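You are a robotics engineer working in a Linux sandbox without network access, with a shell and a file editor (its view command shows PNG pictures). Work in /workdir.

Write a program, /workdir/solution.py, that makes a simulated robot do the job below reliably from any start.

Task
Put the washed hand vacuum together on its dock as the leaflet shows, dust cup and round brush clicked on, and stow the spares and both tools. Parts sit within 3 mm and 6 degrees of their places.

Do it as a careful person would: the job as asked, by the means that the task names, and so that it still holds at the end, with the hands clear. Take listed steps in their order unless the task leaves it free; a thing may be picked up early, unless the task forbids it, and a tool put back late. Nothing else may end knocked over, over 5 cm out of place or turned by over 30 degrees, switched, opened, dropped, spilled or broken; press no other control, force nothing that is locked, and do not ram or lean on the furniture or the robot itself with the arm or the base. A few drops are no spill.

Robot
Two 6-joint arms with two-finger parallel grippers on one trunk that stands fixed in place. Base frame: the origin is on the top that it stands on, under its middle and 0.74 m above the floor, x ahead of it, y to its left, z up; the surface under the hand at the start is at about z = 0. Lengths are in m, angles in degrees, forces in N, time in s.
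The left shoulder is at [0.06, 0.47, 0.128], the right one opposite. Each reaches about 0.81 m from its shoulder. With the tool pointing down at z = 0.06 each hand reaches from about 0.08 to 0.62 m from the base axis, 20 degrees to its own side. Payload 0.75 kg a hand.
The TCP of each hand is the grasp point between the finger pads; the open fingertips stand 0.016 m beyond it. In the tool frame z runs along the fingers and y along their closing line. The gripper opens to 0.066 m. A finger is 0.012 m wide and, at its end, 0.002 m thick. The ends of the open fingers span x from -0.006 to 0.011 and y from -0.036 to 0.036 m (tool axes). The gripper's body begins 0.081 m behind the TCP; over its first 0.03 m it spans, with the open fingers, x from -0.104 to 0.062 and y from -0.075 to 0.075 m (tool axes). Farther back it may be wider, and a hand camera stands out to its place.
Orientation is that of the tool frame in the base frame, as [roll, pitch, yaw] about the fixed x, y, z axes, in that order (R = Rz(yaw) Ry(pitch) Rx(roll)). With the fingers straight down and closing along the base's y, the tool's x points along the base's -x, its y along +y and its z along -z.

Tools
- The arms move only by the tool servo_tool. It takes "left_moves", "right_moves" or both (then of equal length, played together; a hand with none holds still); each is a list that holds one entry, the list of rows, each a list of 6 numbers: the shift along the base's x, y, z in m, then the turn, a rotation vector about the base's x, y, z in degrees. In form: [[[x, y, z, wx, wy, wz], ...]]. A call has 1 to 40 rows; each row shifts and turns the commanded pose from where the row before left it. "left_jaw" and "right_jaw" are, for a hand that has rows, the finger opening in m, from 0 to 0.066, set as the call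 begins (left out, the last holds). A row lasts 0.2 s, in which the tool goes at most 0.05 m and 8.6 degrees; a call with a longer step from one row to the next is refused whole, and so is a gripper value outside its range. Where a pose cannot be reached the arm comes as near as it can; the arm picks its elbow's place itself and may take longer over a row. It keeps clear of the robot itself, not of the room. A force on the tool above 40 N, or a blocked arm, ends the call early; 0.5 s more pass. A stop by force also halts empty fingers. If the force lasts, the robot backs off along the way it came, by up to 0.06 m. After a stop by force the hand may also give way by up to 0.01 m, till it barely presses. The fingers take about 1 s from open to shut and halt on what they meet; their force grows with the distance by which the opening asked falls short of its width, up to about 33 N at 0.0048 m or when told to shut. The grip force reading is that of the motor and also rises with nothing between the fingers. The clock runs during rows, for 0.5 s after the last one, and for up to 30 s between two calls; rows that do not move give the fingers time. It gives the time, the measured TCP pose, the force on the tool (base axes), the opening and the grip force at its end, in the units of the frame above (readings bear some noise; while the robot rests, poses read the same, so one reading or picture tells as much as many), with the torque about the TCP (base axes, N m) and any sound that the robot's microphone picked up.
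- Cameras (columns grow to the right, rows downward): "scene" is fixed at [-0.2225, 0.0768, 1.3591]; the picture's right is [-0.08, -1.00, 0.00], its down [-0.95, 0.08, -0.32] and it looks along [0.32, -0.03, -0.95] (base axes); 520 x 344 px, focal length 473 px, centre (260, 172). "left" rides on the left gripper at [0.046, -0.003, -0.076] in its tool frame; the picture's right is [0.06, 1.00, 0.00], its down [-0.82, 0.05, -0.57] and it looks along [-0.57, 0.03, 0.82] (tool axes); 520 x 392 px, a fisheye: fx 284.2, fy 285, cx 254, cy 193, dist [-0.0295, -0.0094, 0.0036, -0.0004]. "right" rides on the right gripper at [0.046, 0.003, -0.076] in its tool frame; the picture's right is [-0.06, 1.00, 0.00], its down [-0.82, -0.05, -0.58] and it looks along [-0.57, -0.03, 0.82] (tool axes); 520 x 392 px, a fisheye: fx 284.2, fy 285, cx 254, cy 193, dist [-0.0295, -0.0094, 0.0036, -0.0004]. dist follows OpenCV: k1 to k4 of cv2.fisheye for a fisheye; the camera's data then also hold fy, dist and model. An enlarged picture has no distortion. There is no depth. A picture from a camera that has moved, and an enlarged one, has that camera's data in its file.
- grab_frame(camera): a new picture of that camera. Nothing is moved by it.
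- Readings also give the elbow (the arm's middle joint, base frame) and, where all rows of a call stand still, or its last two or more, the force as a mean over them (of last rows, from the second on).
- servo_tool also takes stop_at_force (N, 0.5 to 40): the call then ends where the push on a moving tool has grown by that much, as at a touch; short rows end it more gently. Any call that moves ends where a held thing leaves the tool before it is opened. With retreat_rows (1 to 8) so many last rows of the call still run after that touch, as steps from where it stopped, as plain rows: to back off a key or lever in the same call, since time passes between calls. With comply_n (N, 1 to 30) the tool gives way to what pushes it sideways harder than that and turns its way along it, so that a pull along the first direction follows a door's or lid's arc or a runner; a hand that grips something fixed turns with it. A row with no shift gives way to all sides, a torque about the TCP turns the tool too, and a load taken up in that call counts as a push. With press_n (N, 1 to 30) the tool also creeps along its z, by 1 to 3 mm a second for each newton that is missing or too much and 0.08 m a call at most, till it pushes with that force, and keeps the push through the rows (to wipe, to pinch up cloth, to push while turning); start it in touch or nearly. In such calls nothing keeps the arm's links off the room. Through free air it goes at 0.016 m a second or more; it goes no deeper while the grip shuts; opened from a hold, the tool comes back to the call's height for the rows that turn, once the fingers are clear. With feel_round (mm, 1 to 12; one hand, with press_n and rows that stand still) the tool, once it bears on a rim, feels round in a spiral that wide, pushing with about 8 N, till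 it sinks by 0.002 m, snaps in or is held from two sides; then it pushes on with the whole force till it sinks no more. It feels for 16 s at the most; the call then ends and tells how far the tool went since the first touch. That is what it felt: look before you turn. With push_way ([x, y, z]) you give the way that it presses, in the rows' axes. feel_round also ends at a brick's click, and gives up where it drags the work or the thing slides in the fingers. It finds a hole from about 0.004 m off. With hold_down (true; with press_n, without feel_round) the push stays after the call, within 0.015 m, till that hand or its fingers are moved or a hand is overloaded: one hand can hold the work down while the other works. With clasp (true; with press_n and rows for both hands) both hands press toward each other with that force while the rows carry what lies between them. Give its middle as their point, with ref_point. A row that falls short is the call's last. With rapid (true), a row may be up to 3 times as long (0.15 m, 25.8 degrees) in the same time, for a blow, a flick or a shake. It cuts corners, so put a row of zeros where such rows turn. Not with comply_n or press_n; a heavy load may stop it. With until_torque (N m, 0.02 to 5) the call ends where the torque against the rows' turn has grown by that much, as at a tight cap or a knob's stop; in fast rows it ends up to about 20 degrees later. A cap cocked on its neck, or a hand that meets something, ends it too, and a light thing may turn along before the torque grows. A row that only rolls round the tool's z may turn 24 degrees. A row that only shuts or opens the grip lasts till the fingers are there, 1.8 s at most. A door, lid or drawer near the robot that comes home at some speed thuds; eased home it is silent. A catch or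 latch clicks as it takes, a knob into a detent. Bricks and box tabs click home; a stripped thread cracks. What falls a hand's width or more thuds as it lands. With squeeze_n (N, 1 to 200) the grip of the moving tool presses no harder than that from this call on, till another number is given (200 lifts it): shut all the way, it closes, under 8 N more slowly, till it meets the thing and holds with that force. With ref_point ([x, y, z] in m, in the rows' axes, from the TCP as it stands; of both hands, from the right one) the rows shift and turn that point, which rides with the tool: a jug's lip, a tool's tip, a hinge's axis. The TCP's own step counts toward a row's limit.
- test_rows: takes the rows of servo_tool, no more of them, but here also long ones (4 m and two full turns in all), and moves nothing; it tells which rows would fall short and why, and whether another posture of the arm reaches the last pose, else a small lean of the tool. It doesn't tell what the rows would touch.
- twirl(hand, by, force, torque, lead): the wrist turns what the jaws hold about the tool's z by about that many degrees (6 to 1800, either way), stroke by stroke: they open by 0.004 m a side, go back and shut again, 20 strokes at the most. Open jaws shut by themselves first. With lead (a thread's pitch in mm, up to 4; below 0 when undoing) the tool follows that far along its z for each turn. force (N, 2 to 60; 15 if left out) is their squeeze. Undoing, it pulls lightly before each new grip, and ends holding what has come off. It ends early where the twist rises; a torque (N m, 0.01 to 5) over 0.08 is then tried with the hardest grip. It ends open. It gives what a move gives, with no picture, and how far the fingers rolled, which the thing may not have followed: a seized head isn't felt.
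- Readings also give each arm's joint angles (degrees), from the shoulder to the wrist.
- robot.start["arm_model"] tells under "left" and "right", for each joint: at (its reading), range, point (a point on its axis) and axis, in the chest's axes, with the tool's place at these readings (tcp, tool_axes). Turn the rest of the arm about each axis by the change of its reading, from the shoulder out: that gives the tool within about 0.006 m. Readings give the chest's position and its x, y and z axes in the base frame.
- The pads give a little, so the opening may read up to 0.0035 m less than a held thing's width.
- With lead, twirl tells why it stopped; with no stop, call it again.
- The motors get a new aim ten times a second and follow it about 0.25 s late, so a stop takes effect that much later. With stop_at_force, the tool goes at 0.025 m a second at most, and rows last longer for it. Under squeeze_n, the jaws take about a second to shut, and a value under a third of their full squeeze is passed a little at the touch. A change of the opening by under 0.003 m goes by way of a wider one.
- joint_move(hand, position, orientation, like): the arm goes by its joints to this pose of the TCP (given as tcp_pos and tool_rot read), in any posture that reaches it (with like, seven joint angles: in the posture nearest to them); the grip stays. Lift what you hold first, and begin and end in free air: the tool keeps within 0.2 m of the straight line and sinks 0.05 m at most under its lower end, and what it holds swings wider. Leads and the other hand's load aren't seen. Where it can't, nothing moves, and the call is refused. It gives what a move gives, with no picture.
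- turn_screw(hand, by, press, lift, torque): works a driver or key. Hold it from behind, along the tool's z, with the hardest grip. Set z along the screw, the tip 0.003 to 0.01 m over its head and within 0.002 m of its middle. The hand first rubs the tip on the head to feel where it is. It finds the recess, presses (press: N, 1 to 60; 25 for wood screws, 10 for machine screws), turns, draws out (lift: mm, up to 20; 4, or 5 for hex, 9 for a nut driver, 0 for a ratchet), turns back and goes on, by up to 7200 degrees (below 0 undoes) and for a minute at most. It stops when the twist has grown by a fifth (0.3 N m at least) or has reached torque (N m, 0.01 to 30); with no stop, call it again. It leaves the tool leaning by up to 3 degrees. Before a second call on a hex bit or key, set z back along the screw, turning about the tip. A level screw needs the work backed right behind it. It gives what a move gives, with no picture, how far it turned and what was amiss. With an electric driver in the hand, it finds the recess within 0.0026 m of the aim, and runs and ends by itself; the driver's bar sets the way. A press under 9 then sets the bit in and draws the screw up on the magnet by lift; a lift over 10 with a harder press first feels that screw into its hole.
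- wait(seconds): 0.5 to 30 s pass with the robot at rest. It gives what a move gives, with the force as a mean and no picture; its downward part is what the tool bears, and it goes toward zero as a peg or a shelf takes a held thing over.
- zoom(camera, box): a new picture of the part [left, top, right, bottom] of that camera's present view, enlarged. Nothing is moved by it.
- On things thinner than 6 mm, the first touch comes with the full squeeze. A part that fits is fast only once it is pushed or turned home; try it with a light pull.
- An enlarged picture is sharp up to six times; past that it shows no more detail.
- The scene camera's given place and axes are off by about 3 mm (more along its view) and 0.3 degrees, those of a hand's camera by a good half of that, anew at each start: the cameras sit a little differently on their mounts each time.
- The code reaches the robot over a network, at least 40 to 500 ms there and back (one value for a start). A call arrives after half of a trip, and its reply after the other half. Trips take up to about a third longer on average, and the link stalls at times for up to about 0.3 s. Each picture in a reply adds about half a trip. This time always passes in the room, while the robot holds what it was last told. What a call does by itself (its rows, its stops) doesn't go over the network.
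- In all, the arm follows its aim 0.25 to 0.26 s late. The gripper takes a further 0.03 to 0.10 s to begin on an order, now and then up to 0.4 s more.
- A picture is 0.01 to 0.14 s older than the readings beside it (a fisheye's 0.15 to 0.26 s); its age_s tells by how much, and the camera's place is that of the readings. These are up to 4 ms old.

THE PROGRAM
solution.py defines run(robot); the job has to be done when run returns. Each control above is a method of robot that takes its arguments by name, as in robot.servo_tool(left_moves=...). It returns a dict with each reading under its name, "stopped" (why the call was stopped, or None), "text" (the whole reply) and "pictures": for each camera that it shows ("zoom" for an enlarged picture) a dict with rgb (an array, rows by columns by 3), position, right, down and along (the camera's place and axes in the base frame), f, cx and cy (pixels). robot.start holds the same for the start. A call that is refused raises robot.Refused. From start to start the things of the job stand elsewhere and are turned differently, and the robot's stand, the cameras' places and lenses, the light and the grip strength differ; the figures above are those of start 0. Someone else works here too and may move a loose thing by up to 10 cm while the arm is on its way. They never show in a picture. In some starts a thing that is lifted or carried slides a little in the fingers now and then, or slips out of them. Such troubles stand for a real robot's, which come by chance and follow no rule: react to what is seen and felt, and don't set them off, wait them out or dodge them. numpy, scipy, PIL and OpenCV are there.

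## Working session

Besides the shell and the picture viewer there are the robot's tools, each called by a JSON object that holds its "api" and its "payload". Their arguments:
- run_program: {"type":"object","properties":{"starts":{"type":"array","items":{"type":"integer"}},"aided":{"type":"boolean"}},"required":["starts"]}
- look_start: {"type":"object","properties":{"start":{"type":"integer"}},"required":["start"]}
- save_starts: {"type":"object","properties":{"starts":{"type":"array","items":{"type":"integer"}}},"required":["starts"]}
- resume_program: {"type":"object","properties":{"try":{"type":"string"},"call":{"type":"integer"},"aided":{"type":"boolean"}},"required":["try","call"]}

Start 0 reads:
t: 0.0
left_tcp_pos: [0.3379, 0.1059, 0.2213]
left_tool_rot: [179.3, -0.4, 179.9]
left_wrist_force: [0.4, 0.3, -1.0]
left_wrist_torque: [-0.02, 0.0, 0.03]
left_opening: 0.0659
left_finger_force: 0.1
left_joint angles: [52.6, 20.9, 0.0, 62.5, 0.0, 97.4, 52.5]
left_elbow: [0.159, 0.3401, 0.3871]
right_tcp_pos: [0.3689, -0.1964, 0.2221]
right_tool_rot: [-179.6, -0.6, 180.0]
right_wrist_force: [-0.1, 0.5, 0.6]
right_wrist_torque: [0.02, 0.01, -0.02]
right_opening: 0.0659
right_finger_force: 0.1
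right_joint angles: [41.5, 11.0, 0.0, 77.0, 0.1, 92.8, 41.4]
right_elbow: [0.1461, -0.394, 0.411]
chest position: [0.0, -0.0001, 0.128]
chest axes: [[1.0, -0.0004, 0.0], [0.0004, 1.0, 0.0], [0.0, 0.0, 1.0]]
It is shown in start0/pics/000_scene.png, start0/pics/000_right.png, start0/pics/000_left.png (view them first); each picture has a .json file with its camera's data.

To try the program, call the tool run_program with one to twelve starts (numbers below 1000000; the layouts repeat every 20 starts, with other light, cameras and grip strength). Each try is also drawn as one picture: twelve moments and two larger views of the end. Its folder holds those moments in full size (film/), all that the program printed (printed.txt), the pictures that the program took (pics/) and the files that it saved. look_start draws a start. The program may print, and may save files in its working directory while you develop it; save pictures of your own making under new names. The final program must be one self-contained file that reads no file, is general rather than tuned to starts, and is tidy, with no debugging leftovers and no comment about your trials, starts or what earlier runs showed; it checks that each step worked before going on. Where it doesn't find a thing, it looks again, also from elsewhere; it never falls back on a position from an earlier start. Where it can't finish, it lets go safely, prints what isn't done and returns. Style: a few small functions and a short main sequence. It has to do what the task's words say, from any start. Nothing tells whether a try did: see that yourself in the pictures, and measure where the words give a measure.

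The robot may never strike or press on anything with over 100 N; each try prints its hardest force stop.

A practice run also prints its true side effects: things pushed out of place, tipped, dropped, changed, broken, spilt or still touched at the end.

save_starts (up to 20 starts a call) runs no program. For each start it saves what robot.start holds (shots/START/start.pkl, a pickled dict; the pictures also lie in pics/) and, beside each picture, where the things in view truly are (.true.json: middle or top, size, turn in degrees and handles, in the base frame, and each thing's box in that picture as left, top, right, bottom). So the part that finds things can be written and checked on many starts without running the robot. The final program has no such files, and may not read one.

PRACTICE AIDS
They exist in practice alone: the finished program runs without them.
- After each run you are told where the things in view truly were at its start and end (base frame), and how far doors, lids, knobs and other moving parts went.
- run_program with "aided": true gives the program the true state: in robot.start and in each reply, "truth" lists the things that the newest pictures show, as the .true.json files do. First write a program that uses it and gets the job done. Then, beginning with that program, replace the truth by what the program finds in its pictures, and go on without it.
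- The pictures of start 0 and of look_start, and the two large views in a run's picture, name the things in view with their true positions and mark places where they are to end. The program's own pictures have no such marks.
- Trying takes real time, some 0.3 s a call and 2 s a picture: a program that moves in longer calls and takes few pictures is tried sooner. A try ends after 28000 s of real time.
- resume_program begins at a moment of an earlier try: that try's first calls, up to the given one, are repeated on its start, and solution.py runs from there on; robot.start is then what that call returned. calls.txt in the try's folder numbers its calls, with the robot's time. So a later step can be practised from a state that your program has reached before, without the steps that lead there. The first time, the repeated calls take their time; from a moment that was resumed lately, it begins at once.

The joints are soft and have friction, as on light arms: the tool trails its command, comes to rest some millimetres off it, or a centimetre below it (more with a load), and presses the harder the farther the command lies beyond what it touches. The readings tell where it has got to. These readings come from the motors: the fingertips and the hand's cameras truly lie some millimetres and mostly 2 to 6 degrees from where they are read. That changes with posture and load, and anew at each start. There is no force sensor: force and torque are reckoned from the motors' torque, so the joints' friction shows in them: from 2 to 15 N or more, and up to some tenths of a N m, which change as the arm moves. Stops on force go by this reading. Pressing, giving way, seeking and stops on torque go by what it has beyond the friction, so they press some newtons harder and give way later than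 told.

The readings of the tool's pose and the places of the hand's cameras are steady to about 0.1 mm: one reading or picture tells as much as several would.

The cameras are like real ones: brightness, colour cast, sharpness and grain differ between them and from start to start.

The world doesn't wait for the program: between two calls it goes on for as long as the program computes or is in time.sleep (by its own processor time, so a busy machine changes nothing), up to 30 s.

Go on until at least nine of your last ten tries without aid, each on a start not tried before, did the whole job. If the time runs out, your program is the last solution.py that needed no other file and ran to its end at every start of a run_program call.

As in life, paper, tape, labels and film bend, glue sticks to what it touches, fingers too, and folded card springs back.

```bash
cd /workdir; ls -laR . | head -50; cat start0/pics/*.json; nproc; free -g
```

```text
.:
total 16
drwxr-xr-x  4 agent agent 4096 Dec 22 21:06 .
drwxr-xr-x 22 root  root  4096 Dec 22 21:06 ..
drwxr-xr-x  2 agent agent 4096 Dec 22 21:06 pics
drwxr-xr-x  3 agent agent 4096 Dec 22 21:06 start0

./pics:
total 8
drwxr-xr-x 2 agent agent 4096 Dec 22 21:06 .
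drwxr-xr-x 4 agent agent 4096 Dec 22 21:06 ..

./start0:
total 12
drwxr-xr-x 3 agent agent 4096 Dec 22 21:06 .
drwxr-xr-x 4 agent agent 4096 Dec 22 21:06 ..
drwxr-xr-x 2 agent agent 4096 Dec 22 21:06 pics

./start0/pics:
total 764
drwxr-xr-x 2 agent agent   4096 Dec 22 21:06 .
drwxr-xr-x 3 agent agent   4096 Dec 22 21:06 ..
-rw-r--r-- 1 agent agent    275 Jan  1  1970 000_left.json
-rw-r--r-- 1 agent agent 257487 Jan  1  1970 000_left.png
-rw-r--r-- 1 agent agent    278 Jan  1  1970 000_right.json
-rw-r--r-- 1 agent agent 235329 Jan  1  1970 000_right.png
-rw-r--r-- 1 agent agent    200 Jan  1  1970 000_scene.json
-rw-r--r-- 1 agent agent 265114 Jan  1  1970 000_scene.png
{"position": [0.2927, 0.1023, 0.2973], "right": [-0.0588, 0.9982, 0.0122], "down": [0.8198, 0.0414, 0.5712], "along": [0.5697, 0.0435, -0.8208], "f": 284.2, "cx": 254.0, "cy": 193.0, "fy": 285.0, "dist": [-0.0295, -0.0094, 0.0036, -0.0004], "model": "fisheye", "age_s": 0.19}{"position": [0.3231, -0.194, 0.2989], "right": [0.0589, 0.9982, -0.0068], "down": [0.8214, -0.0446, 0.5685], "along": [0.5672, -0.0391, -0.8226], "f": 284.2, "cx": 254.0, "cy": 193.0, "fy": 285.0, "dist": [-0.0295, -0.0094, 0.0036, -0.0004], "model": "fisheye", "age_s": 0.179}{"position": [-0.2225, 0.0768, 1.3591], "right": [-0.0798, -0.9968, 0.0], "down": [-0.9455, 0.0757, -0.3166], "along": [0.3156, -0.0253, -0.9485], "f": 472.6, "cx": 260.0, "cy": 172.0, "age_s": 0.109}2
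               total        used        free      shared  buff/cache   available
Mem:               3           0           3           0           0           3
Swap:              0           0           0
```

View /workdir/start0/pics/000_scene.png

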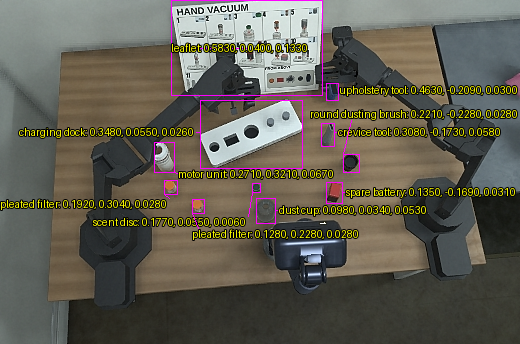

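View /workdir/start0/pics/000_right.png

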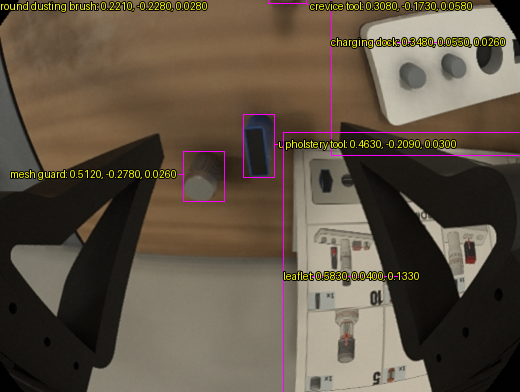

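View /workdir/start0/pics/000_left.png

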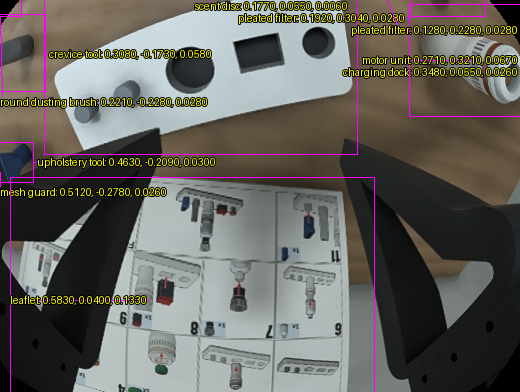

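{"api": "save_starts", "payload": {"starts": [0,1,2,3,4,5,6,7,8,9,10,11,12,13,14,15,16,17,18,19]}}

```text
shots/0: start.pkl, pics/000_scene.true.json, pics/000_right.true.json, pics/000_left.true.json
shots/1: start.pkl, pics/000_scene.true.json, pics/000_right.true.json, pics/000_left.true.json
shots/2: start.pkl, pics/000_scene.true.json, pics/000_right.true.json, pics/000_left.true.json
shots/3: start.pkl, pics/000_scene.true.json, pics/000_right.true.json, pics/000_left.true.json
shots/4: start.pkl, pics/000_scene.true.json, pics/000_right.true.json, pics/000_left.true.json
shots/5: start.pkl, pics/000_scene.true.json, pics/000_right.true.json, pics/000_left.true.json
shots/6: start.pkl, pics/000_scene.true.json, pics/000_right.true.json, pics/000_left.true.json
shots/7: start.pkl, pics/000_scene.true.json, pics/000_right.true.json, pics/000_left.true.json
shots/8: start.pkl, pics/000_scene.true.json, pics/000_right.true.json, pics/000_left.true.json
shots/9: start.pkl, pics/000_scene.true.json, pics/000_right.true.json, pics/000_left.true.json
shots/10: start.pkl, pics/000_scene.true.json, pics/000_right.true.json, pics/000_left.true.json
shots/11: start.pkl, pics/000_scene.true.json, pics/000_right.true.json, pics/000_left.true.json
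shots/12: start.pkl, pics/000_scene.true.json, pics/000_right.true.json, pics/000_left.true.json
shots/13: start.pkl, pics/000_scene.true.json, pics/000_right.true.json, pics/000_left.true.json
shots/14: start.pkl, pics/000_scene.true.json, pics/000_right.true.json, pics/000_left.true.json
shots/15: start.pkl, pics/000_scene.true.json, pics/000_right.true.json, pics/000_left.true.json
shots/16: start.pkl, pics/000_scene.true.json, pics/000_right.true.json, pics/000_left.true.json
shots/17: start.pkl, pics/000_scene.true.json, pics/000_right.true.json, pics/000_left.true.json
shots/18: start.pkl, pics/000_scene.true.json, pics/000_right.true.json, pics/000_left.true.json
shots/19: start.pkl, pics/000_scene.true.json, pics/000_right.true.json, pics/000_left.true.json
```

```bash
cd /workdir; ls -R shots | head -30; ls pics | head; cat shots/0/pics/*scene*.true.json; python3 -V; python3 -c "import cv2,scipy,numpy;print(cv2.__version__,scipy.__version__,numpy.__version__)"; pip list 2>/dev/null; which gcc g++ cc
```

```text
shots:
0
1
10
11
12
13
14
15
16
17
18
19
2
3
4
5
6
7
8
9

shots/0:
pics
start.pkl

shots/0/pics:
000_left.json
000_left.png
000_left.true.json
{"time_s": 0.0, "things": [{"name": "charging dock", "centre": [0.348, 0.055, 0.026], "size": [0.3, 0.11, 0.052], "yaw": -70.0, "tilt": 0, "foot_top_z": [0.0, 0.052], "box": [200, 100, 302, 168]}, {"name": "motor unit", "centre": [0.271, 0.321, 0.067], "size": [0.054, 0.054, 0.133], "yaw": -169.0, "tilt": 0, "foot_top_z": [0.0, 0.133], "box": [154, 142, 174, 172]}, {"name": "scent disc", "centre": [0.177, 0.055, 0.006], "size": [0.025, 0.025, 0.012], "yaw": 124.0, "tilt": 0, "foot_top_z": [0.0, 0.012], "box": [252, 183, 260, 192]}, {"name": "pleated filter", "centre": [0.192, 0.304, 0.028], "size": [0.03, 0.03, 0.055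], "yaw": 110.0, "tilt": 0, "foot_top_z": [0.0, 0.055], "box": [164, 180, 177, 194]}, {"name": "mesh guard", "centre": [0.512, -0.278, 0.026], "size": [0.039, 0.039, 0.052], "yaw": 123.0, "tilt": 0, "foot_top_z": [0.0, 0.052]}, {"name": "spare battery", "centre": [0.135, -0.169, 0.031], "size": [0.04, 0.03, 0.062], "yaw": -19.0, "tilt": 0, "foot_top_z": [0.0, 0.062], "box": [326, 182, 342, 203]}, {"name": "pleated filter", "centre": [0.128, 0.228, 0.028], "size": [0.03, 0.03, 0.055], "yaw": 161.0, "tilt": 0, "foot_top_z": [0.0, 0.055], "box": [192, 199, 204, 213]}, {"name": "crevice tool", "centre": [0.308, -0.173, 0.058], "size": [0.031, 0.031, 0.115], "yaw": 11.0, "tilt": 0, "foot_top_z": [0.0, 0.115], "box": [321, 123, 334, 146]}, {"name": "upholstery tool", "centre": [0.463, -0.209, 0.03], "size": [0.031, 0.056, 0.06], "yaw": -88.0, "tilt": 0, "foot_top_z": [0.0, 0.06], "box": [326, 83, 338, 100]}, {"name": "dust cup", "centre": [0.098, 0.034, 0.053], "size": [0.054, 0.054, 0.105], "yaw": -85.0, "tilt": 0, "foot_top_z": [0.0, 0.105], "box": [256, 198, 275, 223]}, {"name": "round dusting brush", "centre": [0.221, -0.228, 0.028], "size": [0.044, 0.044, 0.056], "yaw": -166.0, "tilt": 0, "foot_top_z": [0.0, 0.056], "box": [343, 154, 359, 172]}, {"name": "leaflet", "centre": [0.583, 0.04, 0.133], "size": [0.42, 0.193, 0.265], "yaw": -90.0, "tilt": 0, "foot_top_z": [0.0, 0.265], "box": [171, 0, 322, 95]}]}Python 3.13.15
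4.12.0 1.16.1 2.3.5which: no gcc in (/usr/local/sbin:/usr/local/bin:/usr/sbin:/usr/bin:/sbin:/bin)
which: no g++ in (/usr/local/sbin:/usr/local/bin:/usr/sbin:/usr/bin:/sbin:/bin)
which: no cc in (/usr/local/sbin:/usr/local/bin:/usr/sbin:/usr/bin:/sbin:/bin)
```

```bash
cd /workdir; cat > /tmp/a.py <<'E'
import json,pickle,numpy as np,cv2
for s in range(20):
    d=json.load(open(f'shots/{s}/pics/000_scene.true.json'))
    print(s, {k:v for k,v in d.items() if k!='things'})
    for t in d['things']:
        print('   ',t['name'],t['centre'],t['size'],t['yaw'],t['tilt'],{k:v for k,v in t.items() if k not in('name','centre','size','yaw','tilt','foot_top_z')})
    if s>5: break
d=pickle.load(open('shots/0/start.pkl','rb'))
for k,v in d.items():
    if k!='pictures': print(k,v)
for k,v in d['pictures'].items(): print(k,{a:(b if a!='rgb' else b.shape) for a,b in v.items()})
ims=[cv2.imread(f'shots/{s}/pics/000_scene.png') for s in range(20)]
for k in range(0,20,9):
    x=ims[k:k+9]; x+= [np.zeros_like(ims[0])]*(9-len(x))
    cv2.imwrite(f'/tmp/m{k}.png',np.vstack([np.hstack(x[i:i+3]) for i in (0,3,6)]))
E
python3 /tmp/a.py
```

```text
0 {'time_s': 0.0}
    charging dock [0.348, 0.055, 0.026] [0.3, 0.11, 0.052] -70.0 0 {'box': [200, 100, 302, 168]}
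    motor unit [0.271, 0.321, 0.067] [0.054, 0.054, 0.133] -169.0 0 {'box': [154, 142, 174, 172]}
    scent disc [0.177, 0.055, 0.006] [0.025, 0.025, 0.012] 124.0 0 {'box': [252, 183, 260, 192]}
    pleated filter [0.192, 0.304, 0.028] [0.03, 0.03, 0.055] 110.0 0 {'box': [164, 180, 177, 194]}
    mesh guard [0.512, -0.278, 0.026] [0.039, 0.039, 0.052] 123.0 0 {}
    spare battery [0.135, -0.169, 0.031] [0.04, 0.03, 0.062] -19.0 0 {'box': [326, 182, 342, 203]}
    pleated filter [0.128, 0.228, 0.028] [0.03, 0.03, 0.055] 161.0 0 {'box': [192, 199, 204, 213]}
    crevice tool [0.308, -0.173, 0.058] [0.031, 0.031, 0.115] 11.0 0 {'box': [321, 123, 334, 146]}
    upholstery tool [0.463, -0.209, 0.03] [0.031, 0.056, 0.06] -88.0 0 {'box': [326, 83, 338, 100]}
    dust cup [0.098, 0.034, 0.053] [0.054, 0.054, 0.105] -85.0 0 {'box': [256, 198, 275, 223]}
    round dusting brush [0.221, -0.228, 0.028] [0.044, 0.044, 0.056] -166.0 0 {'box': [343, 154, 359, 172]}
    leaflet [0.583, 0.04, 0.133] [0.42, 0.193, 0.265] -90.0 0 {'box': [171, 0, 322, 95]}
1 {'time_s': 0.0}
    charging dock [0.33, 0.05, 0.026] [0.3, 0.11, 0.052] -86.0 0 {'box': [220, 141, 307, 229]}
    motor unit [0.186, 0.061, 0.067] [0.054, 0.054, 0.133] -115.0 0 {'box': [205, 173, 226, 211]}
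    scent disc [0.178, -0.065, 0.006] [0.025, 0.025, 0.012] -32.0 0 {'box': [233, 233, 242, 243]}
    pleated filter [0.139, 0.244, 0.028] [0.03, 0.03, 0.055] 131.0 0 {'box': [169, 155, 180, 172]}
    mesh guard [0.305, -0.256, 0.026] [0.039, 0.039, 0.052] 91.0 0 {}
    spare battery [0.34, -0.167, 0.031] [0.04, 0.03, 0.062] 76.0 0 {'box': [299, 222, 313, 246]}
    pleated filter [0.308, 0.364, 0.028] [0.03, 0.03, 0.055] -179.0 0 {'box': [200, 108, 210, 125]}
    crevice tool [0.108, 0.022, 0.058] [0.031, 0.031, 0.115] 103.0 0 {'box': [192, 203, 206, 232]}
    upholstery tool [0.426, -0.334, 0.03] [0.031, 0.056, 0.06] -113.0 0 {'box': [361, 257, 384, 277]}
    dust cup [0.488, 0.221, 0.053] [0.054, 0.054, 0.105] 102.0 0 {'box': [267, 107, 284, 135]}
    round dusting brush [0.147, -0.207, 0.028] [0.044, 0.044, 0.056] 42.0 0 {'box': [246, 269, 263, 291]}
    leaflet [0.546, -0.066, 0.133] [0.42, 0.193, 0.265] -83.0 0 {'box': [274, 71, 436, 248]}
2 {'time_s': 0.0}
    charging dock [0.352, 0.112, 0.026] [0.3, 0.11, 0.052] -87.0 0 {'box': [205, 124, 331, 207]}
    motor unit [0.218, 0.276, 0.067] [0.054, 0.054, 0.133] 2.0 0 {'box': [188, 220, 218, 250]}
    scent disc [0.378, -0.139, 0.006] [0.025, 0.025, 0.012] 21.0 0 {'box': [356, 126, 367, 136]}
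    pleated filter [0.375, 0.309, 0.028] [0.03, 0.03, 0.055] -118.0 0 {'box': [168, 166, 181, 183]}
    mesh guard [0.225, 0.182, 0.026] [0.039, 0.039, 0.052] 108.0 0 {'box': [238, 215, 256, 235]}
    spare battery [0.241, 0.102, 0.031] [0.04, 0.03, 0.062] 34.0 0 {'box': [269, 196, 291, 221]}
    pleated filter [0.472, 0.191, 0.028] [0.03, 0.03, 0.055] 76.0 0 {'box': [209, 115, 221, 130]}
    crevice tool [0.129, -0.019, 0.058] [0.031, 0.031, 0.115] -68.0 0 {'box': [337, 234, 360, 252]}
    upholstery tool [0.253, -0.004, 0.03] [0.031, 0.056, 0.06] 0.0 0 {'box': [312, 182, 339, 201]}
    dust cup [0.503, 0.443, 0.053] [0.054, 0.054, 0.105] 11.0 0 {'box': [91, 121, 123, 153]}
    round dusting brush [0.454, -0.211, 0.028] [0.044, 0.044, 0.056] -12.0 0 {}
    leaflet [0.618, 0.103, 0.133] [0.42, 0.193, 0.265] -89.0 0 {'box': [122, 0, 331, 123]}
3 {'time_s': 0.0}
    charging dock [0.334, -0.06, 0.026] [0.3, 0.11, 0.052] -90.0 0 {'box': [254, 135, 327, 224]}
    motor unit [0.366, 0.159, 0.067] [0.054, 0.054, 0.133] -124.0 0 {'box': [251, 102, 268, 134]}
    scent disc [0.445, 0.13, 0.006] [0.025, 0.025, 0.012] -98.0 0 {'box': [279, 117, 287, 124]}
    pleated filter [0.225, 0.034, 0.028] [0.03, 0.03, 0.055] 153.0 0 {'box': [246, 169, 255, 183]}
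    mesh guard [0.432, -0.283, 0.026] [0.039, 0.039, 0.052] -143.0 0 {'box': [360, 201, 377, 218]}
    spare battery [0.156, 0.049, 0.031] [0.04, 0.03, 0.062] 25.0 0 {'box': [223, 175, 238, 196]}
    pleated filter [0.35, 0.348, 0.028] [0.03, 0.03, 0.055] -63.0 0 {'box': [215, 82, 225, 97]}
    crevice tool [0.295, -0.368, 0.058] [0.031, 0.031, 0.115] 112.0 0 {'box': [353, 249, 367, 264]}
    upholstery tool [0.157, -0.255, 0.03] [0.031, 0.056, 0.06] -141.0 0 {'box': [286, 253, 307, 267]}
    dust cup [0.192, 0.203, 0.053] [0.054, 0.054, 0.105] -158.0 0 {'box': [200, 131, 219, 157]}
    round dusting brush [0.441, 0.012, 0.028] [0.044, 0.044, 0.056] -174.0 0 {'box': [300, 132, 314, 150]}
    leaflet [0.583, -0.06, 0.133] [0.42, 0.193, 0.265] -90.0 0 {'box': [291, 36, 439, 198]}
4 {'time_s': 0.0}
    charging dock [0.353, 0.026, 0.026] [0.3, 0.11, 0.052] 89.0 0 {'box': [286, 108, 351, 232]}
    motor unit [0.199, 0.092, 0.067] [0.054, 0.054, 0.133] 23.0 0 {'box': [239, 117, 266, 169]}
    scent disc [0.148, 0.0, 0.006] [0.025, 0.025, 0.012] 162.0 0 {'box': [236, 193, 248, 205]}
    pleated filter [0.064, 0.219, 0.028] [0.03, 0.03, 0.055] -149.0 0 {'box': [176, 113, 191, 136]}
    mesh guard [0.221, 0.272, 0.026] [0.039, 0.039, 0.052] 77.0 0 {'box': [235, 83, 251, 108]}
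    spare battery [0.32, -0.203, 0.031] [0.04, 0.03, 0.062] 130.0 0 {'box': [356, 252, 368, 276]}
    pleated filter [0.176, -0.13, 0.028] [0.03, 0.03, 0.055] -96.0 0 {'box': [264, 233, 280, 256]}
    crevice tool [0.418, -0.183, 0.058] [0.031, 0.031, 0.115] -156.0 0 {'box': [384, 214, 412, 252]}
    upholstery tool [0.221, -0.041, 0.03] [0.031, 0.056, 0.06] 18.0 0 {'box': [270, 183, 292, 215]}
    dust cup [0.336, 0.23, 0.053] [0.054, 0.054, 0.105] -25.0 0 {'box': [281, 72, 305, 114]}
    round dusting brush [0.347, -0.286, 0.028] [0.044, 0.044, 0.056] -131.0 0 {'box': [372, 281, 399, 310]}
    leaflet [0.564, 0.016, 0.133] [0.42, 0.193, 0.265] -92.0 0 {'box': [345, 0, 520, 242]}
5 {'time_s': 0.0}
    charging dock [0.334, 0.04, 0.026] [0.3, 0.11, 0.052] -90.0 0 {'box': [197, 134, 304, 174]}
    motor unit [0.219, 0.308, 0.067] [0.054, 0.054, 0.133] 1.0 0 {'box': [149, 181, 164, 201]}
    scent disc [0.432, -0.059, 0.006] [0.025, 0.025, 0.012] 61.0 0 {'box': [282, 119, 289, 128]}
    pleated filter [0.158, 0.117, 0.028] [0.03, 0.03, 0.055] 169.0 0 {'box': [216, 205, 228, 219]}
    mesh guard [0.284, -0.18, 0.026] [0.039, 0.039, 0.052] -130.0 0 {'box': [321, 161, 337, 179]}
    spare battery [0.36, -0.157, 0.031] [0.04, 0.03, 0.062] -7.0 0 {'box': [313, 133, 327, 154]}
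    pleated filter [0.223, 0.167, 0.028] [0.03, 0.03, 0.055] 151.0 0 {'box': [198, 182, 211, 197]}
    crevice tool [0.241, 0.004, 0.058] [0.031, 0.031, 0.115] 6.0 0 {'box': [258, 170, 269, 192]}
    upholstery tool [0.309, -0.256, 0.03] [0.031, 0.056, 0.06] -5.0 0 {'box': [347, 153, 368, 169]}
    dust cup [0.305, 0.326, 0.053] [0.054, 0.054, 0.105] -70.0 0 {'box': [139, 148, 153, 154]}
    round dusting brush [0.1, -0.037, 0.028] [0.044, 0.044, 0.056] -96.0 0 {'box': [270, 224, 287, 242]}
    leaflet [0.573, -0.004, 0.133] [0.42, 0.193, 0.265] -88.0 0 {'box': [184, 10, 349, 112]}
6 {'time_s': 0.0}
    charging dock [0.385, 0.049, 0.026] [0.3, 0.11, 0.052] -83.0 0 {'box': [260, 182, 364, 234]}
    motor unit [0.411, 0.429, 0.067] [0.054, 0.054, 0.133] -81.0 0 {'box': [223, 134, 239, 174]}
    scent disc [0.217, 0.261, 0.006] [0.025, 0.025, 0.012] -89.0 0 {'box': [215, 200, 223, 207]}
    pleated filter [0.43, 0.316, 0.028] [0.03, 0.03, 0.055] 50.0 0 {'box': [254, 163, 263, 181]}
    mesh guard [0.253, 0.17, 0.026] [0.039, 0.039, 0.052] -54.0 0 {'box': [241, 193, 255, 215]}
    spare battery [0.199, 0.049, 0.031] [0.04, 0.03, 0.062] 74.0 0 {'box': [255, 209, 272, 237]}
    pleated filter [0.301, 0.314, 0.028] [0.03, 0.03, 0.055] 4.0 0 {'box': [224, 174, 234, 193]}
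    crevice tool [0.221, -0.139, 0.058] [0.031, 0.031, 0.115] 173.0 0 {'box': [317, 214, 331, 262]}
    upholstery tool [0.307, -0.233, 0.03] [0.031, 0.056, 0.06] -29.0 0 {'box': [370, 233, 388, 264]}
    dust cup [0.16, 0.162, 0.053] [0.054, 0.054, 0.105] 26.0 0 {'box': [214, 188, 235, 228]}
    round dusting brush [0.244, -0.046, 0.028] [0.044, 0.044, 0.056] 80.0 0 {'box': [293, 217, 311, 244]}
    leaflet [0.576, 0.015, 0.133] [0.42, 0.193, 0.265] -90.0 0 {'box': [288, 97, 444, 230]}
stopped None
text t: 0.0
left_tcp_pos: [0.3379, 0.1059, 0.2213]
left_tool_rot: [179.3, -0.4, 179.9]
left_wrist_force: [0.4, 0.3, -1.0]
left_wrist_torque: [-0.02, 0.0, 0.03]
left_opening: 0.0659
left_finger_force: 0.1
left_joint angles: [52.6, 20.9, 0.0, 62.5, 0.0, 97.4, 52.5]
left_elbow: [0.159, 0.3401, 0.3871]
right_tcp_pos: [0.3689, -0.1964, 0.2221]
right_tool_rot: [-179.6, -0.6, 180.0]
right_wrist_force: [-0.1, 0.5, 0.6]
right_wrist_torque: [0.02, 0.01, -0.02]
right_opening: 0.0659
right_finger_force: 0.1
right_joint angles: [41.5, 11.0, 0.0, 77.0, 0.1, 92.8, 41.4]
right_elbow: [0.1461, -0.394, 0.411]
chest position: [0.0, -0.0001, 0.128]
chest axes: [[1.0, -0.0004, 0.0], [0.0004, 1.0, 0.0], [0.0, 0.0, 1.0]]
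t 0.0
left_tcp_pos [0.3379, 0.1059, 0.2213]
left_tool_rot [179.3, -0.4, 179.9]
left_wrist_force [0.4, 0.3, -1.0]
left_wrist_torque [-0.02, 0.0, 0.03]
left_opening 0.0659
left_finger_force 0.1
left_joint angles [52.6, 20.9, 0.0, 62.5, 0.0, 97.4, 52.5]
left_elbow [0.159, 0.3401, 0.3871]
right_tcp_pos [0.3689, -0.1964, 0.2221]
right_tool_rot [-179.6, -0.6, 180.0]
right_wrist_force [-0.1, 0.5, 0.6]
right_wrist_torque [0.02, 0.01, -0.02]
right_opening 0.0659
right_finger_force 0.1
right_joint angles [41.5, 11.0, 0.0, 77.0, 0.1, 92.8, 41.4]
right_elbow [0.1461, -0.394, 0.411]
chest position [0.0, -0.0001, 0.128]
chest axes [[1.0, -0.0004, 0.0], [0.0004, 1.0, 0.0], [0.0, 0.0, 1.0]]
arm_model {'left': {'at': [52.64, 20.95, 0.0, 62.46, -0.01, 97.4, 52.54], 'range': [[-175.0, 175.0], [-104.0, 70.0], [0.0, 0.0], [2.0, 178.0], [-175.0, 175.0], [-105.0, 126.0], [-175.0, 175.0]], 'point': [[0.06, 0.47, -0.048], [0.06, 0.47, 0.0], [0.06, 0.47, 0.0], [0.1588, 0.3405, 0.2589], [0.2794, 0.1826, 0.2819], [0.3397, 0.1037, 0.2934], [0.3388, 0.1049, 0.1886]], 'axis': [[0.0, 0.0, -1.0], [0.7948, 0.6068, 0.0], [0.0, 0.0, 0.0], [0.7948, 0.6068, 0.0], [-0.6028, 0.7896, -0.1148], [0.7948, 0.6068, 0.0002], [0.0084, -0.0114, 0.9999]], 'slides': [False, False, False, False, False, False, False], 'tcp': [0.3381, 0.106, 0.0936], 'tool_axes': [[-1.0, 0.0008, 0.0076], [0.0009, 0.9999, 0.0114], [-0.0076, 0.0114, -0.9999]]}, 'right': {'at': [41.49, 10.95, 0.0, 77.0, 0.13, 92.79, 41.4], 'range': [[-175.0, 175.0], [-104.0, 70.0], [0.0, 0.0], [2.0, 178.0], [-175.0, 175.0], [-105.0, 126.0], [-175.0, 175.0]], 'point': [[0.06, -0.47, -0.048], [0.06, -0.47, 0.0], [0.06, -0.47, 0.0], [0.1465, -0.3935, 0.2833], [0.2962, -0.2611, 0.2904], [0.3711, -0.1949, 0.294], [0.3699, -0.1956, 0.1893]], 'axis': [[0.0, 0.0, 1.0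], [-0.6624, 0.7491, 0.0], [0.0, 0.0, 0.0], [-0.6624, 0.7491, 0.0], [0.7486, 0.662, 0.0358], [-0.6625, 0.7491, 0.0022], [-0.0112, -0.007, -0.9999]], 'slides': [False, False, False, False, False, False, False], 'tcp': [0.3689, -0.1963, 0.0943], 'tool_axes': [[-0.9999, -0.0008, 0.0104], [-0.0009, 1.0, -0.007], [-0.0104, -0.007, -0.9999]]}}
scene {'position': array([-0.2225,  0.0768,  1.3591]), 'right': array([-0.0798, -0.9968,  0.    ]), 'down': array([-0.9455,  0.0757, -0.3166]), 'along': array([ 0.3156, -0.0253, -0.9485]), 'f': 472.6, 'cx': 260.0, 'cy': 172.0, 'age_s': 0.109, 'rgb': (344, 520, 3)}
right {'position': array([ 0.3231, -0.194 ,  0.2989]), 'right': array([ 0.0589,  0.9982, -0.0068]), 'down': array([ 0.8214, -0.0446,  0.5685]), 'along': array([ 0.5672, -0.0391, -0.8226]), 'f': 284.2, 'cx': 254.0, 'cy': 193.0, 'fy': 285.0, 'dist': array([-0.0295, -0.0094,  0.0036, -0.0004]), 'model': 'fisheye', 'age_s': 0.179, 'rgb': (392, 520, 3)}
left {'position': array([0.2927, 0.1023, 0.2973]), 'right': array([-0.0588,  0.9982,  0.0122]), 'down': array([0.8198, 0.0414, 0.5712]), 'along': array([ 0.5697,  0.0435, -0.8208]), 'f': 284.2, 'cx': 254.0, 'cy': 193.0, 'fy': 285.0, 'dist': array([-0.0295, -0.0094,  0.0036, -0.0004]), 'model': 'fisheye', 'age_s': 0.19, 'rgb': (392, 520, 3)}
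```

View /tmp/m0.png

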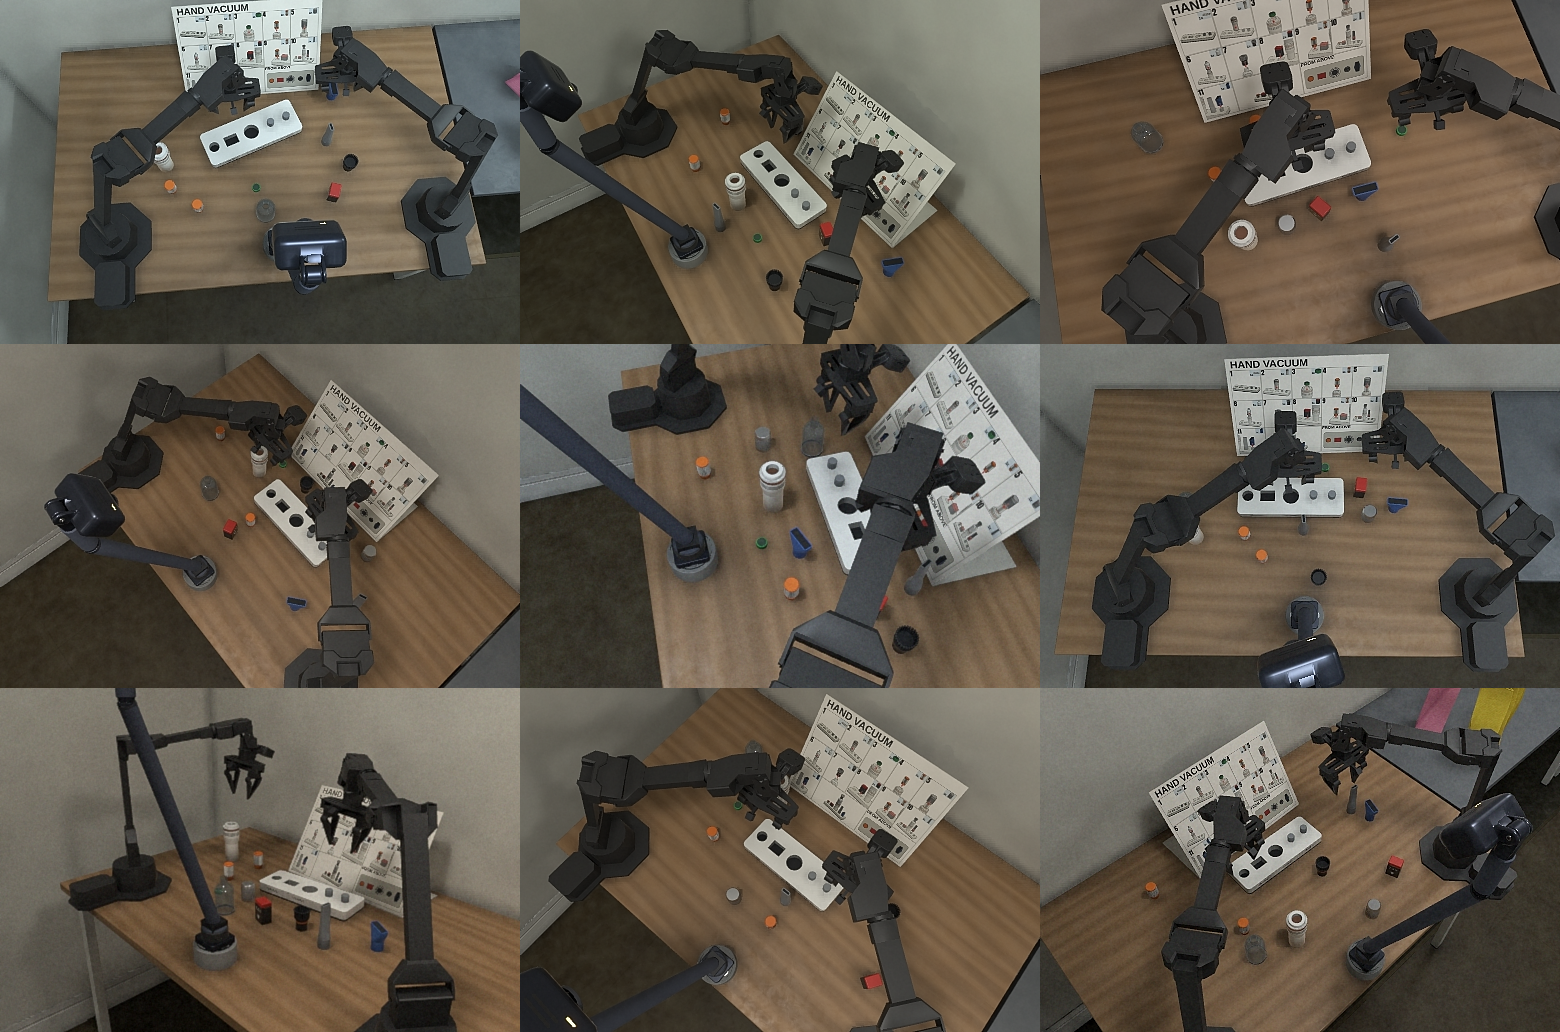

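```bash
cd /workdir; cat > /tmp/a.py <<'E'
import json,pickle,numpy as np,cv2
np.set_printoptions(precision=3,suppress=True,linewidth=200)
for s in range(20):
    d=pickle.load(open(f'shots/{s}/start.pkl','rb'))
    p=d['pictures']['scene']
    print(s,p['position'],p['along'],p['f'],p['rgb'].shape, d['left_tcp_pos'],d['right_tcp_pos'],d['chest position'],d['arm_model']['left']['point'][0],d['arm_model']['right']['point'][0],d['pictures']['left']['f'])
for s in range(20):
    d=json.load(open(f'shots/{s}/pics/000_scene.true.json'))
    print(s,' '.join(f"{t['name'].split()[-1][:4] if 'tool' not in t['name'] else t['name'][:4]}({t['centre'][0]:.2f},{t['centre'][1]:.2f})"+(f"y{t['yaw']:.0f}" if t['name'] in('charging dock','leaflet') else '') for t in d['things']))
import collections
S=collections.defaultdict(set)
for s in range(20):
    d=json.load(open(f'shots/{s}/pics/000_scene.true.json'))
    for t in d['things']: S[t['name']].add(tuple(t['size'])+(t['tilt'],))
print(dict(S))
E
python3 /tmp/a.py
cat > solution.py <<'E'
import numpy as np, cv2
def proj(c,p):
    d=np.array(p)-c['position']; z=d@c['along']
    return np.array([c['cx']+c['f']*(d@c['right'])/z, c['cy']+c['f']*(d@c['down'])/z])
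def run(robot):
    print([m for m in dir(robot) if not m.startswith('_')])
    r=robot.servo_tool(left_moves=[[[-0.0,0.045,0.005,0,0,0]]*10],right_moves=[[[0,-0.04,0.005,0,0,0]]*10])
    print(r['text']); print(r.keys(), r['pictures'].keys())
    r=robot.grab_frame(camera='scene'); print(r['text'], r.keys())
    c=r['pictures']['scene']
    T=r['truth']; print(T)
    for t in (T['things'] if isinstance(T,dict) else T):
        if 'box' not in t: continue
        b=t['box']
        if t['name']=='leaflet':
            for i in range(3):
              for j in range(3):
                w=(b[2]-b[0])/3;h=(b[3]-b[1])/3
                z=robot.zoom(camera='scene',box=[max(0,int(b[0]+i*w-5)),max(0,int(b[1]+j*h-5)),int(b[0]+(i+1)*w+5),int(b[1]+(j+1)*h+5)])
        z=robot.zoom(camera='scene',box=[max(0,b[0]-4),max(0,b[1]-4),b[2]+4,b[3]+4])
        print(t['name'],z['text'],{k:(v.shape if k=='rgb' else v) for k,v in z['pictures']['zoom'].items()})
E
```

```text
0 [-0.223  0.077  1.359] [ 0.316 -0.025 -0.949] 472.6 (344, 520, 3) [0.3379, 0.1059, 0.2213] [0.3689, -0.1964, 0.2221] [0.0, -0.0001, 0.128] [0.06, 0.47, -0.048] [0.06, -0.47, -0.048] 284.2
1 [-0.096 -0.622  1.185] [ 0.308  0.496 -0.812] 472.6 (344, 520, 3) [0.346, 0.0756, 0.221] [0.3626, -0.2082, 0.2225] [-0.0001, 0.0001, 0.128] [0.06, 0.47, -0.048] [0.06, -0.47, -0.048] 284.2
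2 [0.07  0.195 1.061] [ 0.252 -0.067 -0.965] 472.6 (344, 520, 3) [0.3198, 0.1531, 0.2583] [0.3345, -0.1166, 0.221] [0.0002, -0.0, 0.1279] [0.06, 0.47, -0.048] [0.06, -0.47, -0.048] 284.2
3 [-0.097 -0.401  1.323] [ 0.254  0.303 -0.918] 446.7 (344, 520, 3) [0.3418, 0.0933, 0.2206] [0.2978, -0.191, 0.2568] [-0.0002, 0.0001, 0.128] [0.06, 0.47, -0.048] [0.06, -0.47, -0.048] 284.2
4 [ 0.054 -0.47   0.851] [ 0.146  0.516 -0.844] 448.5 (344, 520, 3) [0.3378, 0.107, 0.2228] [0.3148, -0.1623, 0.2467] [0.0, 0.0002, 0.1279] [0.06, 0.47, -0.048] [0.06, -0.47, -0.048] 284.2
5 [-0.116  0.011  1.292] [ 0.293  0.003 -0.956] 472.6 (344, 520, 3) [0.2872, 0.0459, 0.2708] [0.3623, -0.2088, 0.2224] [-0.0001, -0.0, 0.1279] [0.06, 0.47, -0.048] [0.06, -0.47, -0.048] 284.2
6 [-0.556 -0.741  0.633] [ 0.633  0.673 -0.383] 472.6 (344, 520, 3) [0.3809, 0.3361, 0.2659] [0.3442, -0.0856, 0.2211] [-0.0001, -0.0, 0.128] [0.06, 0.47, -0.048] [0.06, -0.47, -0.048] 284.2
7 [ 0.064 -0.16   1.098] [ 0.227  0.189 -0.955] 393.9 (344, 520, 3) [0.3382, 0.1072, 0.2539] [0.3201, -0.1509, 0.2226] [-0.0001, 0.0002, 0.1282] [0.06, 0.47, -0.048] [0.06, -0.47, -0.048] 284.2
8 [-0.256  0.474  1.202] [ 0.423 -0.386 -0.82 ] 472.6 (344, 520, 3) [0.332, 0.1227, 0.2441] [0.3428, -0.2397, 0.2497] [-0.0002, -0.0001, 0.1279] [0.06, 0.47, -0.048] [0.06, -0.47, -0.048] 284.2
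9 [-0.271 -0.574  0.883] [ 0.53   0.549 -0.646] 433.5 (344, 520, 3) [0.3471, 0.3516, 0.3005] [0.3962, -0.4702, 0.2048] [0.0, -0.0, 0.1277] [0.06, 0.47, -0.048] [0.06, -0.47, -0.048] 284.2
10 [-0.186 -0.009  1.043] [ 0.36   0.101 -0.927] 442.0 (344, 520, 3) [0.2882, 0.2069, 0.2868] [0.2891, -0.0216, 0.2209] [-0.0001, 0.0, 0.128] [0.06, 0.47, -0.048] [0.06, -0.47, -0.048] 284.2
11 [-0.111 -0.217  0.945] [ 0.314  0.241 -0.918] 389.0 (344, 520, 3) [0.3442, 0.0846, 0.2223] [0.3785, -0.2333, 0.2238] [0.0, -0.0001, 0.1281] [0.06, 0.47, -0.048] [0.06, -0.47, -0.048] 284.2
12 [ 0.03  -0.171  0.969] [ 0.236  0.223 -0.946] 335.1 (344, 520, 3) [0.3452, 0.0826, 0.2213] [0.3056, -0.1796, 0.2977] [-0.0, -0.0001, 0.1279] [0.06, 0.47, -0.048] [0.06, -0.47, -0.048] 284.2
13 [0.048 0.297 1.013] [ 0.332 -0.272 -0.903] 396.5 (344, 520, 3) [0.331, 0.1274, 0.2222] [0.3123, -0.1676, 0.2602] [0.0002, 0.0, 0.1281] [0.06, 0.47, -0.048] [0.06, -0.47, -0.048] 284.2
14 [0.012 0.059 1.111] [ 0.207 -0.023 -0.978] 335.4 (344, 520, 3) [0.3232, 0.1457, 0.2218] [0.396, -0.4706, 0.2165] [-0.0, -0.0001, 0.1279] [0.06, 0.47, -0.048] [0.06, -0.47, -0.048] 284.2
15 [0.036 0.133 1.078] [ 0.239 -0.063 -0.969] 387.5 (344, 520, 3) [0.3462, 0.0764, 0.2209] [0.3172, -0.1573, 0.2222] [-0.0001, 0.0, 0.1279] [0.06, 0.47, -0.048] [0.06, -0.47, -0.048] 284.2
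16 [-0.164  0.295  1.325] [ 0.33  -0.154 -0.931] 472.6 (344, 520, 3) [0.308, 0.1756, 0.285] [0.2718, -0.1013, 0.2814] [0.0001, -0.0001, 0.1278] [0.06, 0.47, -0.048] [0.06, -0.47, -0.048] 284.2
17 [-0.248 -0.033  1.334] [ 0.417  0.065 -0.907] 472.6 (344, 520, 3) [0.322, 0.1482, 0.2229] [0.3191, -0.1551, 0.2569] [-0.0001, -0.0001, 0.128] [0.06, 0.47, -0.048] [0.06, -0.47, -0.048] 284.2
18 [-0.093  0.117  0.914] [ 0.397 -0.156 -0.905] 456.9 (344, 520, 3) [0.322, 0.1482, 0.2775] [0.3376, -0.1075, 0.2222] [-0.0, -0.0001, 0.128] [0.06, 0.47, -0.048] [0.06, -0.47, -0.048] 284.2
19 [ 0.098 -0.06   1.072] [ 0.186 -0.001 -0.983] 454.2 (344, 520, 3) [0.3732, 0.1892, 0.2217] [0.3727, -0.1895, 0.2226] [-0.0001, -0.0001, 0.128] [0.06, 0.47, -0.048] [0.06, -0.47, -0.048] 284.2
0 dock(0.35,0.06)y-70 unit(0.27,0.32) disc(0.18,0.06) filt(0.19,0.30) guar(0.51,-0.28) batt(0.14,-0.17) filt(0.13,0.23) crev(0.31,-0.17) upho(0.46,-0.21) cup(0.10,0.03) brus(0.22,-0.23) leaf(0.58,0.04)y-90
1 dock(0.33,0.05)y-86 unit(0.19,0.06) disc(0.18,-0.07) filt(0.14,0.24) guar(0.30,-0.26) batt(0.34,-0.17) filt(0.31,0.36) crev(0.11,0.02) upho(0.43,-0.33) cup(0.49,0.22) brus(0.15,-0.21) leaf(0.55,-0.07)y-83
2 dock(0.35,0.11)y-87 unit(0.22,0.28) disc(0.38,-0.14) filt(0.38,0.31) guar(0.23,0.18) batt(0.24,0.10) filt(0.47,0.19) crev(0.13,-0.02) upho(0.25,-0.00) cup(0.50,0.44) brus(0.45,-0.21) leaf(0.62,0.10)y-89
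3 dock(0.33,-0.06)y-90 unit(0.37,0.16) disc(0.45,0.13) filt(0.23,0.03) guar(0.43,-0.28) batt(0.16,0.05) filt(0.35,0.35) crev(0.29,-0.37) upho(0.16,-0.26) cup(0.19,0.20) brus(0.44,0.01) leaf(0.58,-0.06)y-90
4 dock(0.35,0.03)y89 unit(0.20,0.09) disc(0.15,0.00) filt(0.06,0.22) guar(0.22,0.27) batt(0.32,-0.20) filt(0.18,-0.13) crev(0.42,-0.18) upho(0.22,-0.04) cup(0.34,0.23) brus(0.35,-0.29) leaf(0.56,0.02)y-92
5 dock(0.33,0.04)y-90 unit(0.22,0.31) disc(0.43,-0.06) filt(0.16,0.12) guar(0.28,-0.18) batt(0.36,-0.16) filt(0.22,0.17) crev(0.24,0.00) upho(0.31,-0.26) cup(0.30,0.33) brus(0.10,-0.04) leaf(0.57,-0.00)y-88
6 dock(0.39,0.05)y-83 unit(0.41,0.43) disc(0.22,0.26) filt(0.43,0.32) guar(0.25,0.17) batt(0.20,0.05) filt(0.30,0.31) crev(0.22,-0.14) upho(0.31,-0.23) cup(0.16,0.16) brus(0.24,-0.05) leaf(0.58,0.01)y-90
7 dock(0.34,0.02)y-91 unit(0.48,0.18) disc(0.38,0.27) filt(0.26,0.26) guar(0.16,0.09) batt(0.22,-0.33) filt(0.17,-0.04) crev(0.25,-0.03) upho(0.38,-0.18) cup(0.54,0.33) brus(0.40,-0.27) leaf(0.63,-0.01)y-90
8 dock(0.42,-0.05)y-90 unit(0.17,0.09) disc(0.40,0.26) filt(0.56,0.30) guar(0.09,-0.13) batt(0.14,-0.28) filt(0.29,0.18) crev(0.40,-0.36) upho(0.34,-0.39) cup(0.21,0.20) brus(0.29,-0.12) leaf(0.62,-0.04)y-87
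9 dock(0.24,0.04)y90 unit(0.31,0.43) disc(0.15,0.25) filt(0.23,0.33) guar(0.09,0.24) batt(0.12,0.16) filt(0.35,0.24) crev(0.36,-0.00) upho(0.09,0.02) cup(0.01,0.25) brus(0.30,-0.18) leaf(0.52,0.12)y-92
10 dock(0.32,0.06)y-88 unit(0.32,0.31) disc(0.13,0.21) filt(0.39,0.26) guar(0.18,0.08) batt(0.19,-0.14) filt(0.26,0.40) crev(0.17,-0.22) upho(0.14,-0.02) cup(0.41,0.41) brus(0.28,-0.30) leaf(0.56,0.04)y-87
11 dock(0.32,0.04)y-92 unit(0.14,0.21) disc(0.18,0.05) filt(0.07,-0.11) guar(0.20,-0.21) batt(0.33,-0.23) filt(0.25,0.28) crev(0.00,-0.13) upho(0.30,-0.36) cup(0.08,0.12) brus(0.17,-0.06) leaf(0.52,-0.14)y-91
12 dock(0.38,0.09)y-90 unit(0.48,0.05) disc(0.11,-0.05) filt(0.14,0.27) guar(0.20,0.01) batt(0.17,0.14) filt(0.12,0.05) crev(0.42,-0.15) upho(0.35,-0.14) cup(0.38,0.33) brus(0.14,-0.15) leaf(0.63,0.10)y-89
13 dock(0.38,0.10)y-91 unit(0.31,0.33) disc(0.20,0.04) filt(0.21,0.22) guar(0.48,-0.07) batt(0.24,0.15) filt(0.25,-0.01) crev(0.41,-0.12) upho(0.47,-0.25) cup(0.46,0.35) brus(0.29,-0.23) leaf(0.62,0.12)y-91
14 dock(0.31,-0.01)y-89 unit(0.33,0.21) filt(0.18,0.43) guar(0.14,0.05) batt(0.42,-0.04) filt(0.11,0.11) crev(0.53,-0.23) upho(0.23,-0.26) cup(0.29,0.33) brus(0.41,-0.19) leaf(0.57,0.03)y-92
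15 dock(0.38,-0.02)y-93 unit(0.21,0.26) disc(0.24,-0.03) filt(0.52,0.27) guar(0.31,0.21) batt(0.53,-0.35) filt(0.16,-0.06) crev(0.49,0.04) upho(0.48,-0.09) cup(0.39,0.32) brus(0.49,-0.26) leaf(0.63,-0.01)y-90
16 dock(0.38,0.11)y-102 unit(0.38,0.45) disc(0.26,-0.19) filt(0.14,0.26) guar(0.06,0.25) batt(0.21,-0.23) filt(0.23,0.10) crev(0.23,-0.12) upho(0.35,-0.23) cup(0.31,0.33) brus(0.19,0.03) leaf(0.58,0.04)y-90
17 dock(0.30,0.10)y-92 unit(0.41,0.13) disc(0.16,0.01) filt(0.30,0.35) guar(0.27,-0.11) batt(0.41,-0.11) filt(0.16,0.06) crev(0.36,-0.16) upho(0.38,-0.26) cup(0.24,0.42) brus(0.13,0.21) leaf(0.56,0.11)y-91
18 dock(0.39,0.03)y-79 unit(0.31,0.24) disc(0.20,-0.05) filt(0.24,0.30) guar(0.24,0.01) batt(0.10,-0.06) filt(0.40,0.25) crev(0.23,-0.13) upho(0.34,-0.23) cup(0.12,0.16) brus(0.20,0.10) leaf(0.59,0.04)y-90
19 dock(0.37,-0.01)y-91 unit(0.18,0.15) disc(0.26,-0.05) filt(0.51,0.29) guar(0.18,0.27) batt(0.47,-0.23) filt(0.30,0.22) crev(0.20,-0.24) upho(0.49,-0.36) cup(0.47,0.22) brus(0.15,0.03) leaf(0.62,-0.01)y-92
{'charging dock': {(0.3, 0.11, 0.052, 0)}, 'motor unit': {(0.054, 0.054, 0.133, 0)}, 'scent disc': {(0.025, 0.025, 0.012, 0)}, 'pleated filter': {(0.03, 0.03, 0.055, 0)}, 'mesh guard': {(0.039, 0.039, 0.052, 0)}, 'spare battery': {(0.04, 0.03, 0.062, 0)}, 'crevice tool': {(0.031, 0.031, 0.115, 0)}, 'upholstery tool': {(0.031, 0.056, 0.06, 0)}, 'dust cup': {(0.054, 0.054, 0.105, 0)}, 'round dusting brush': {(0.044, 0.044, 0.056, 0)}, 'leaflet': {(0.42, 0.193, 0.265, 0)}}
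```

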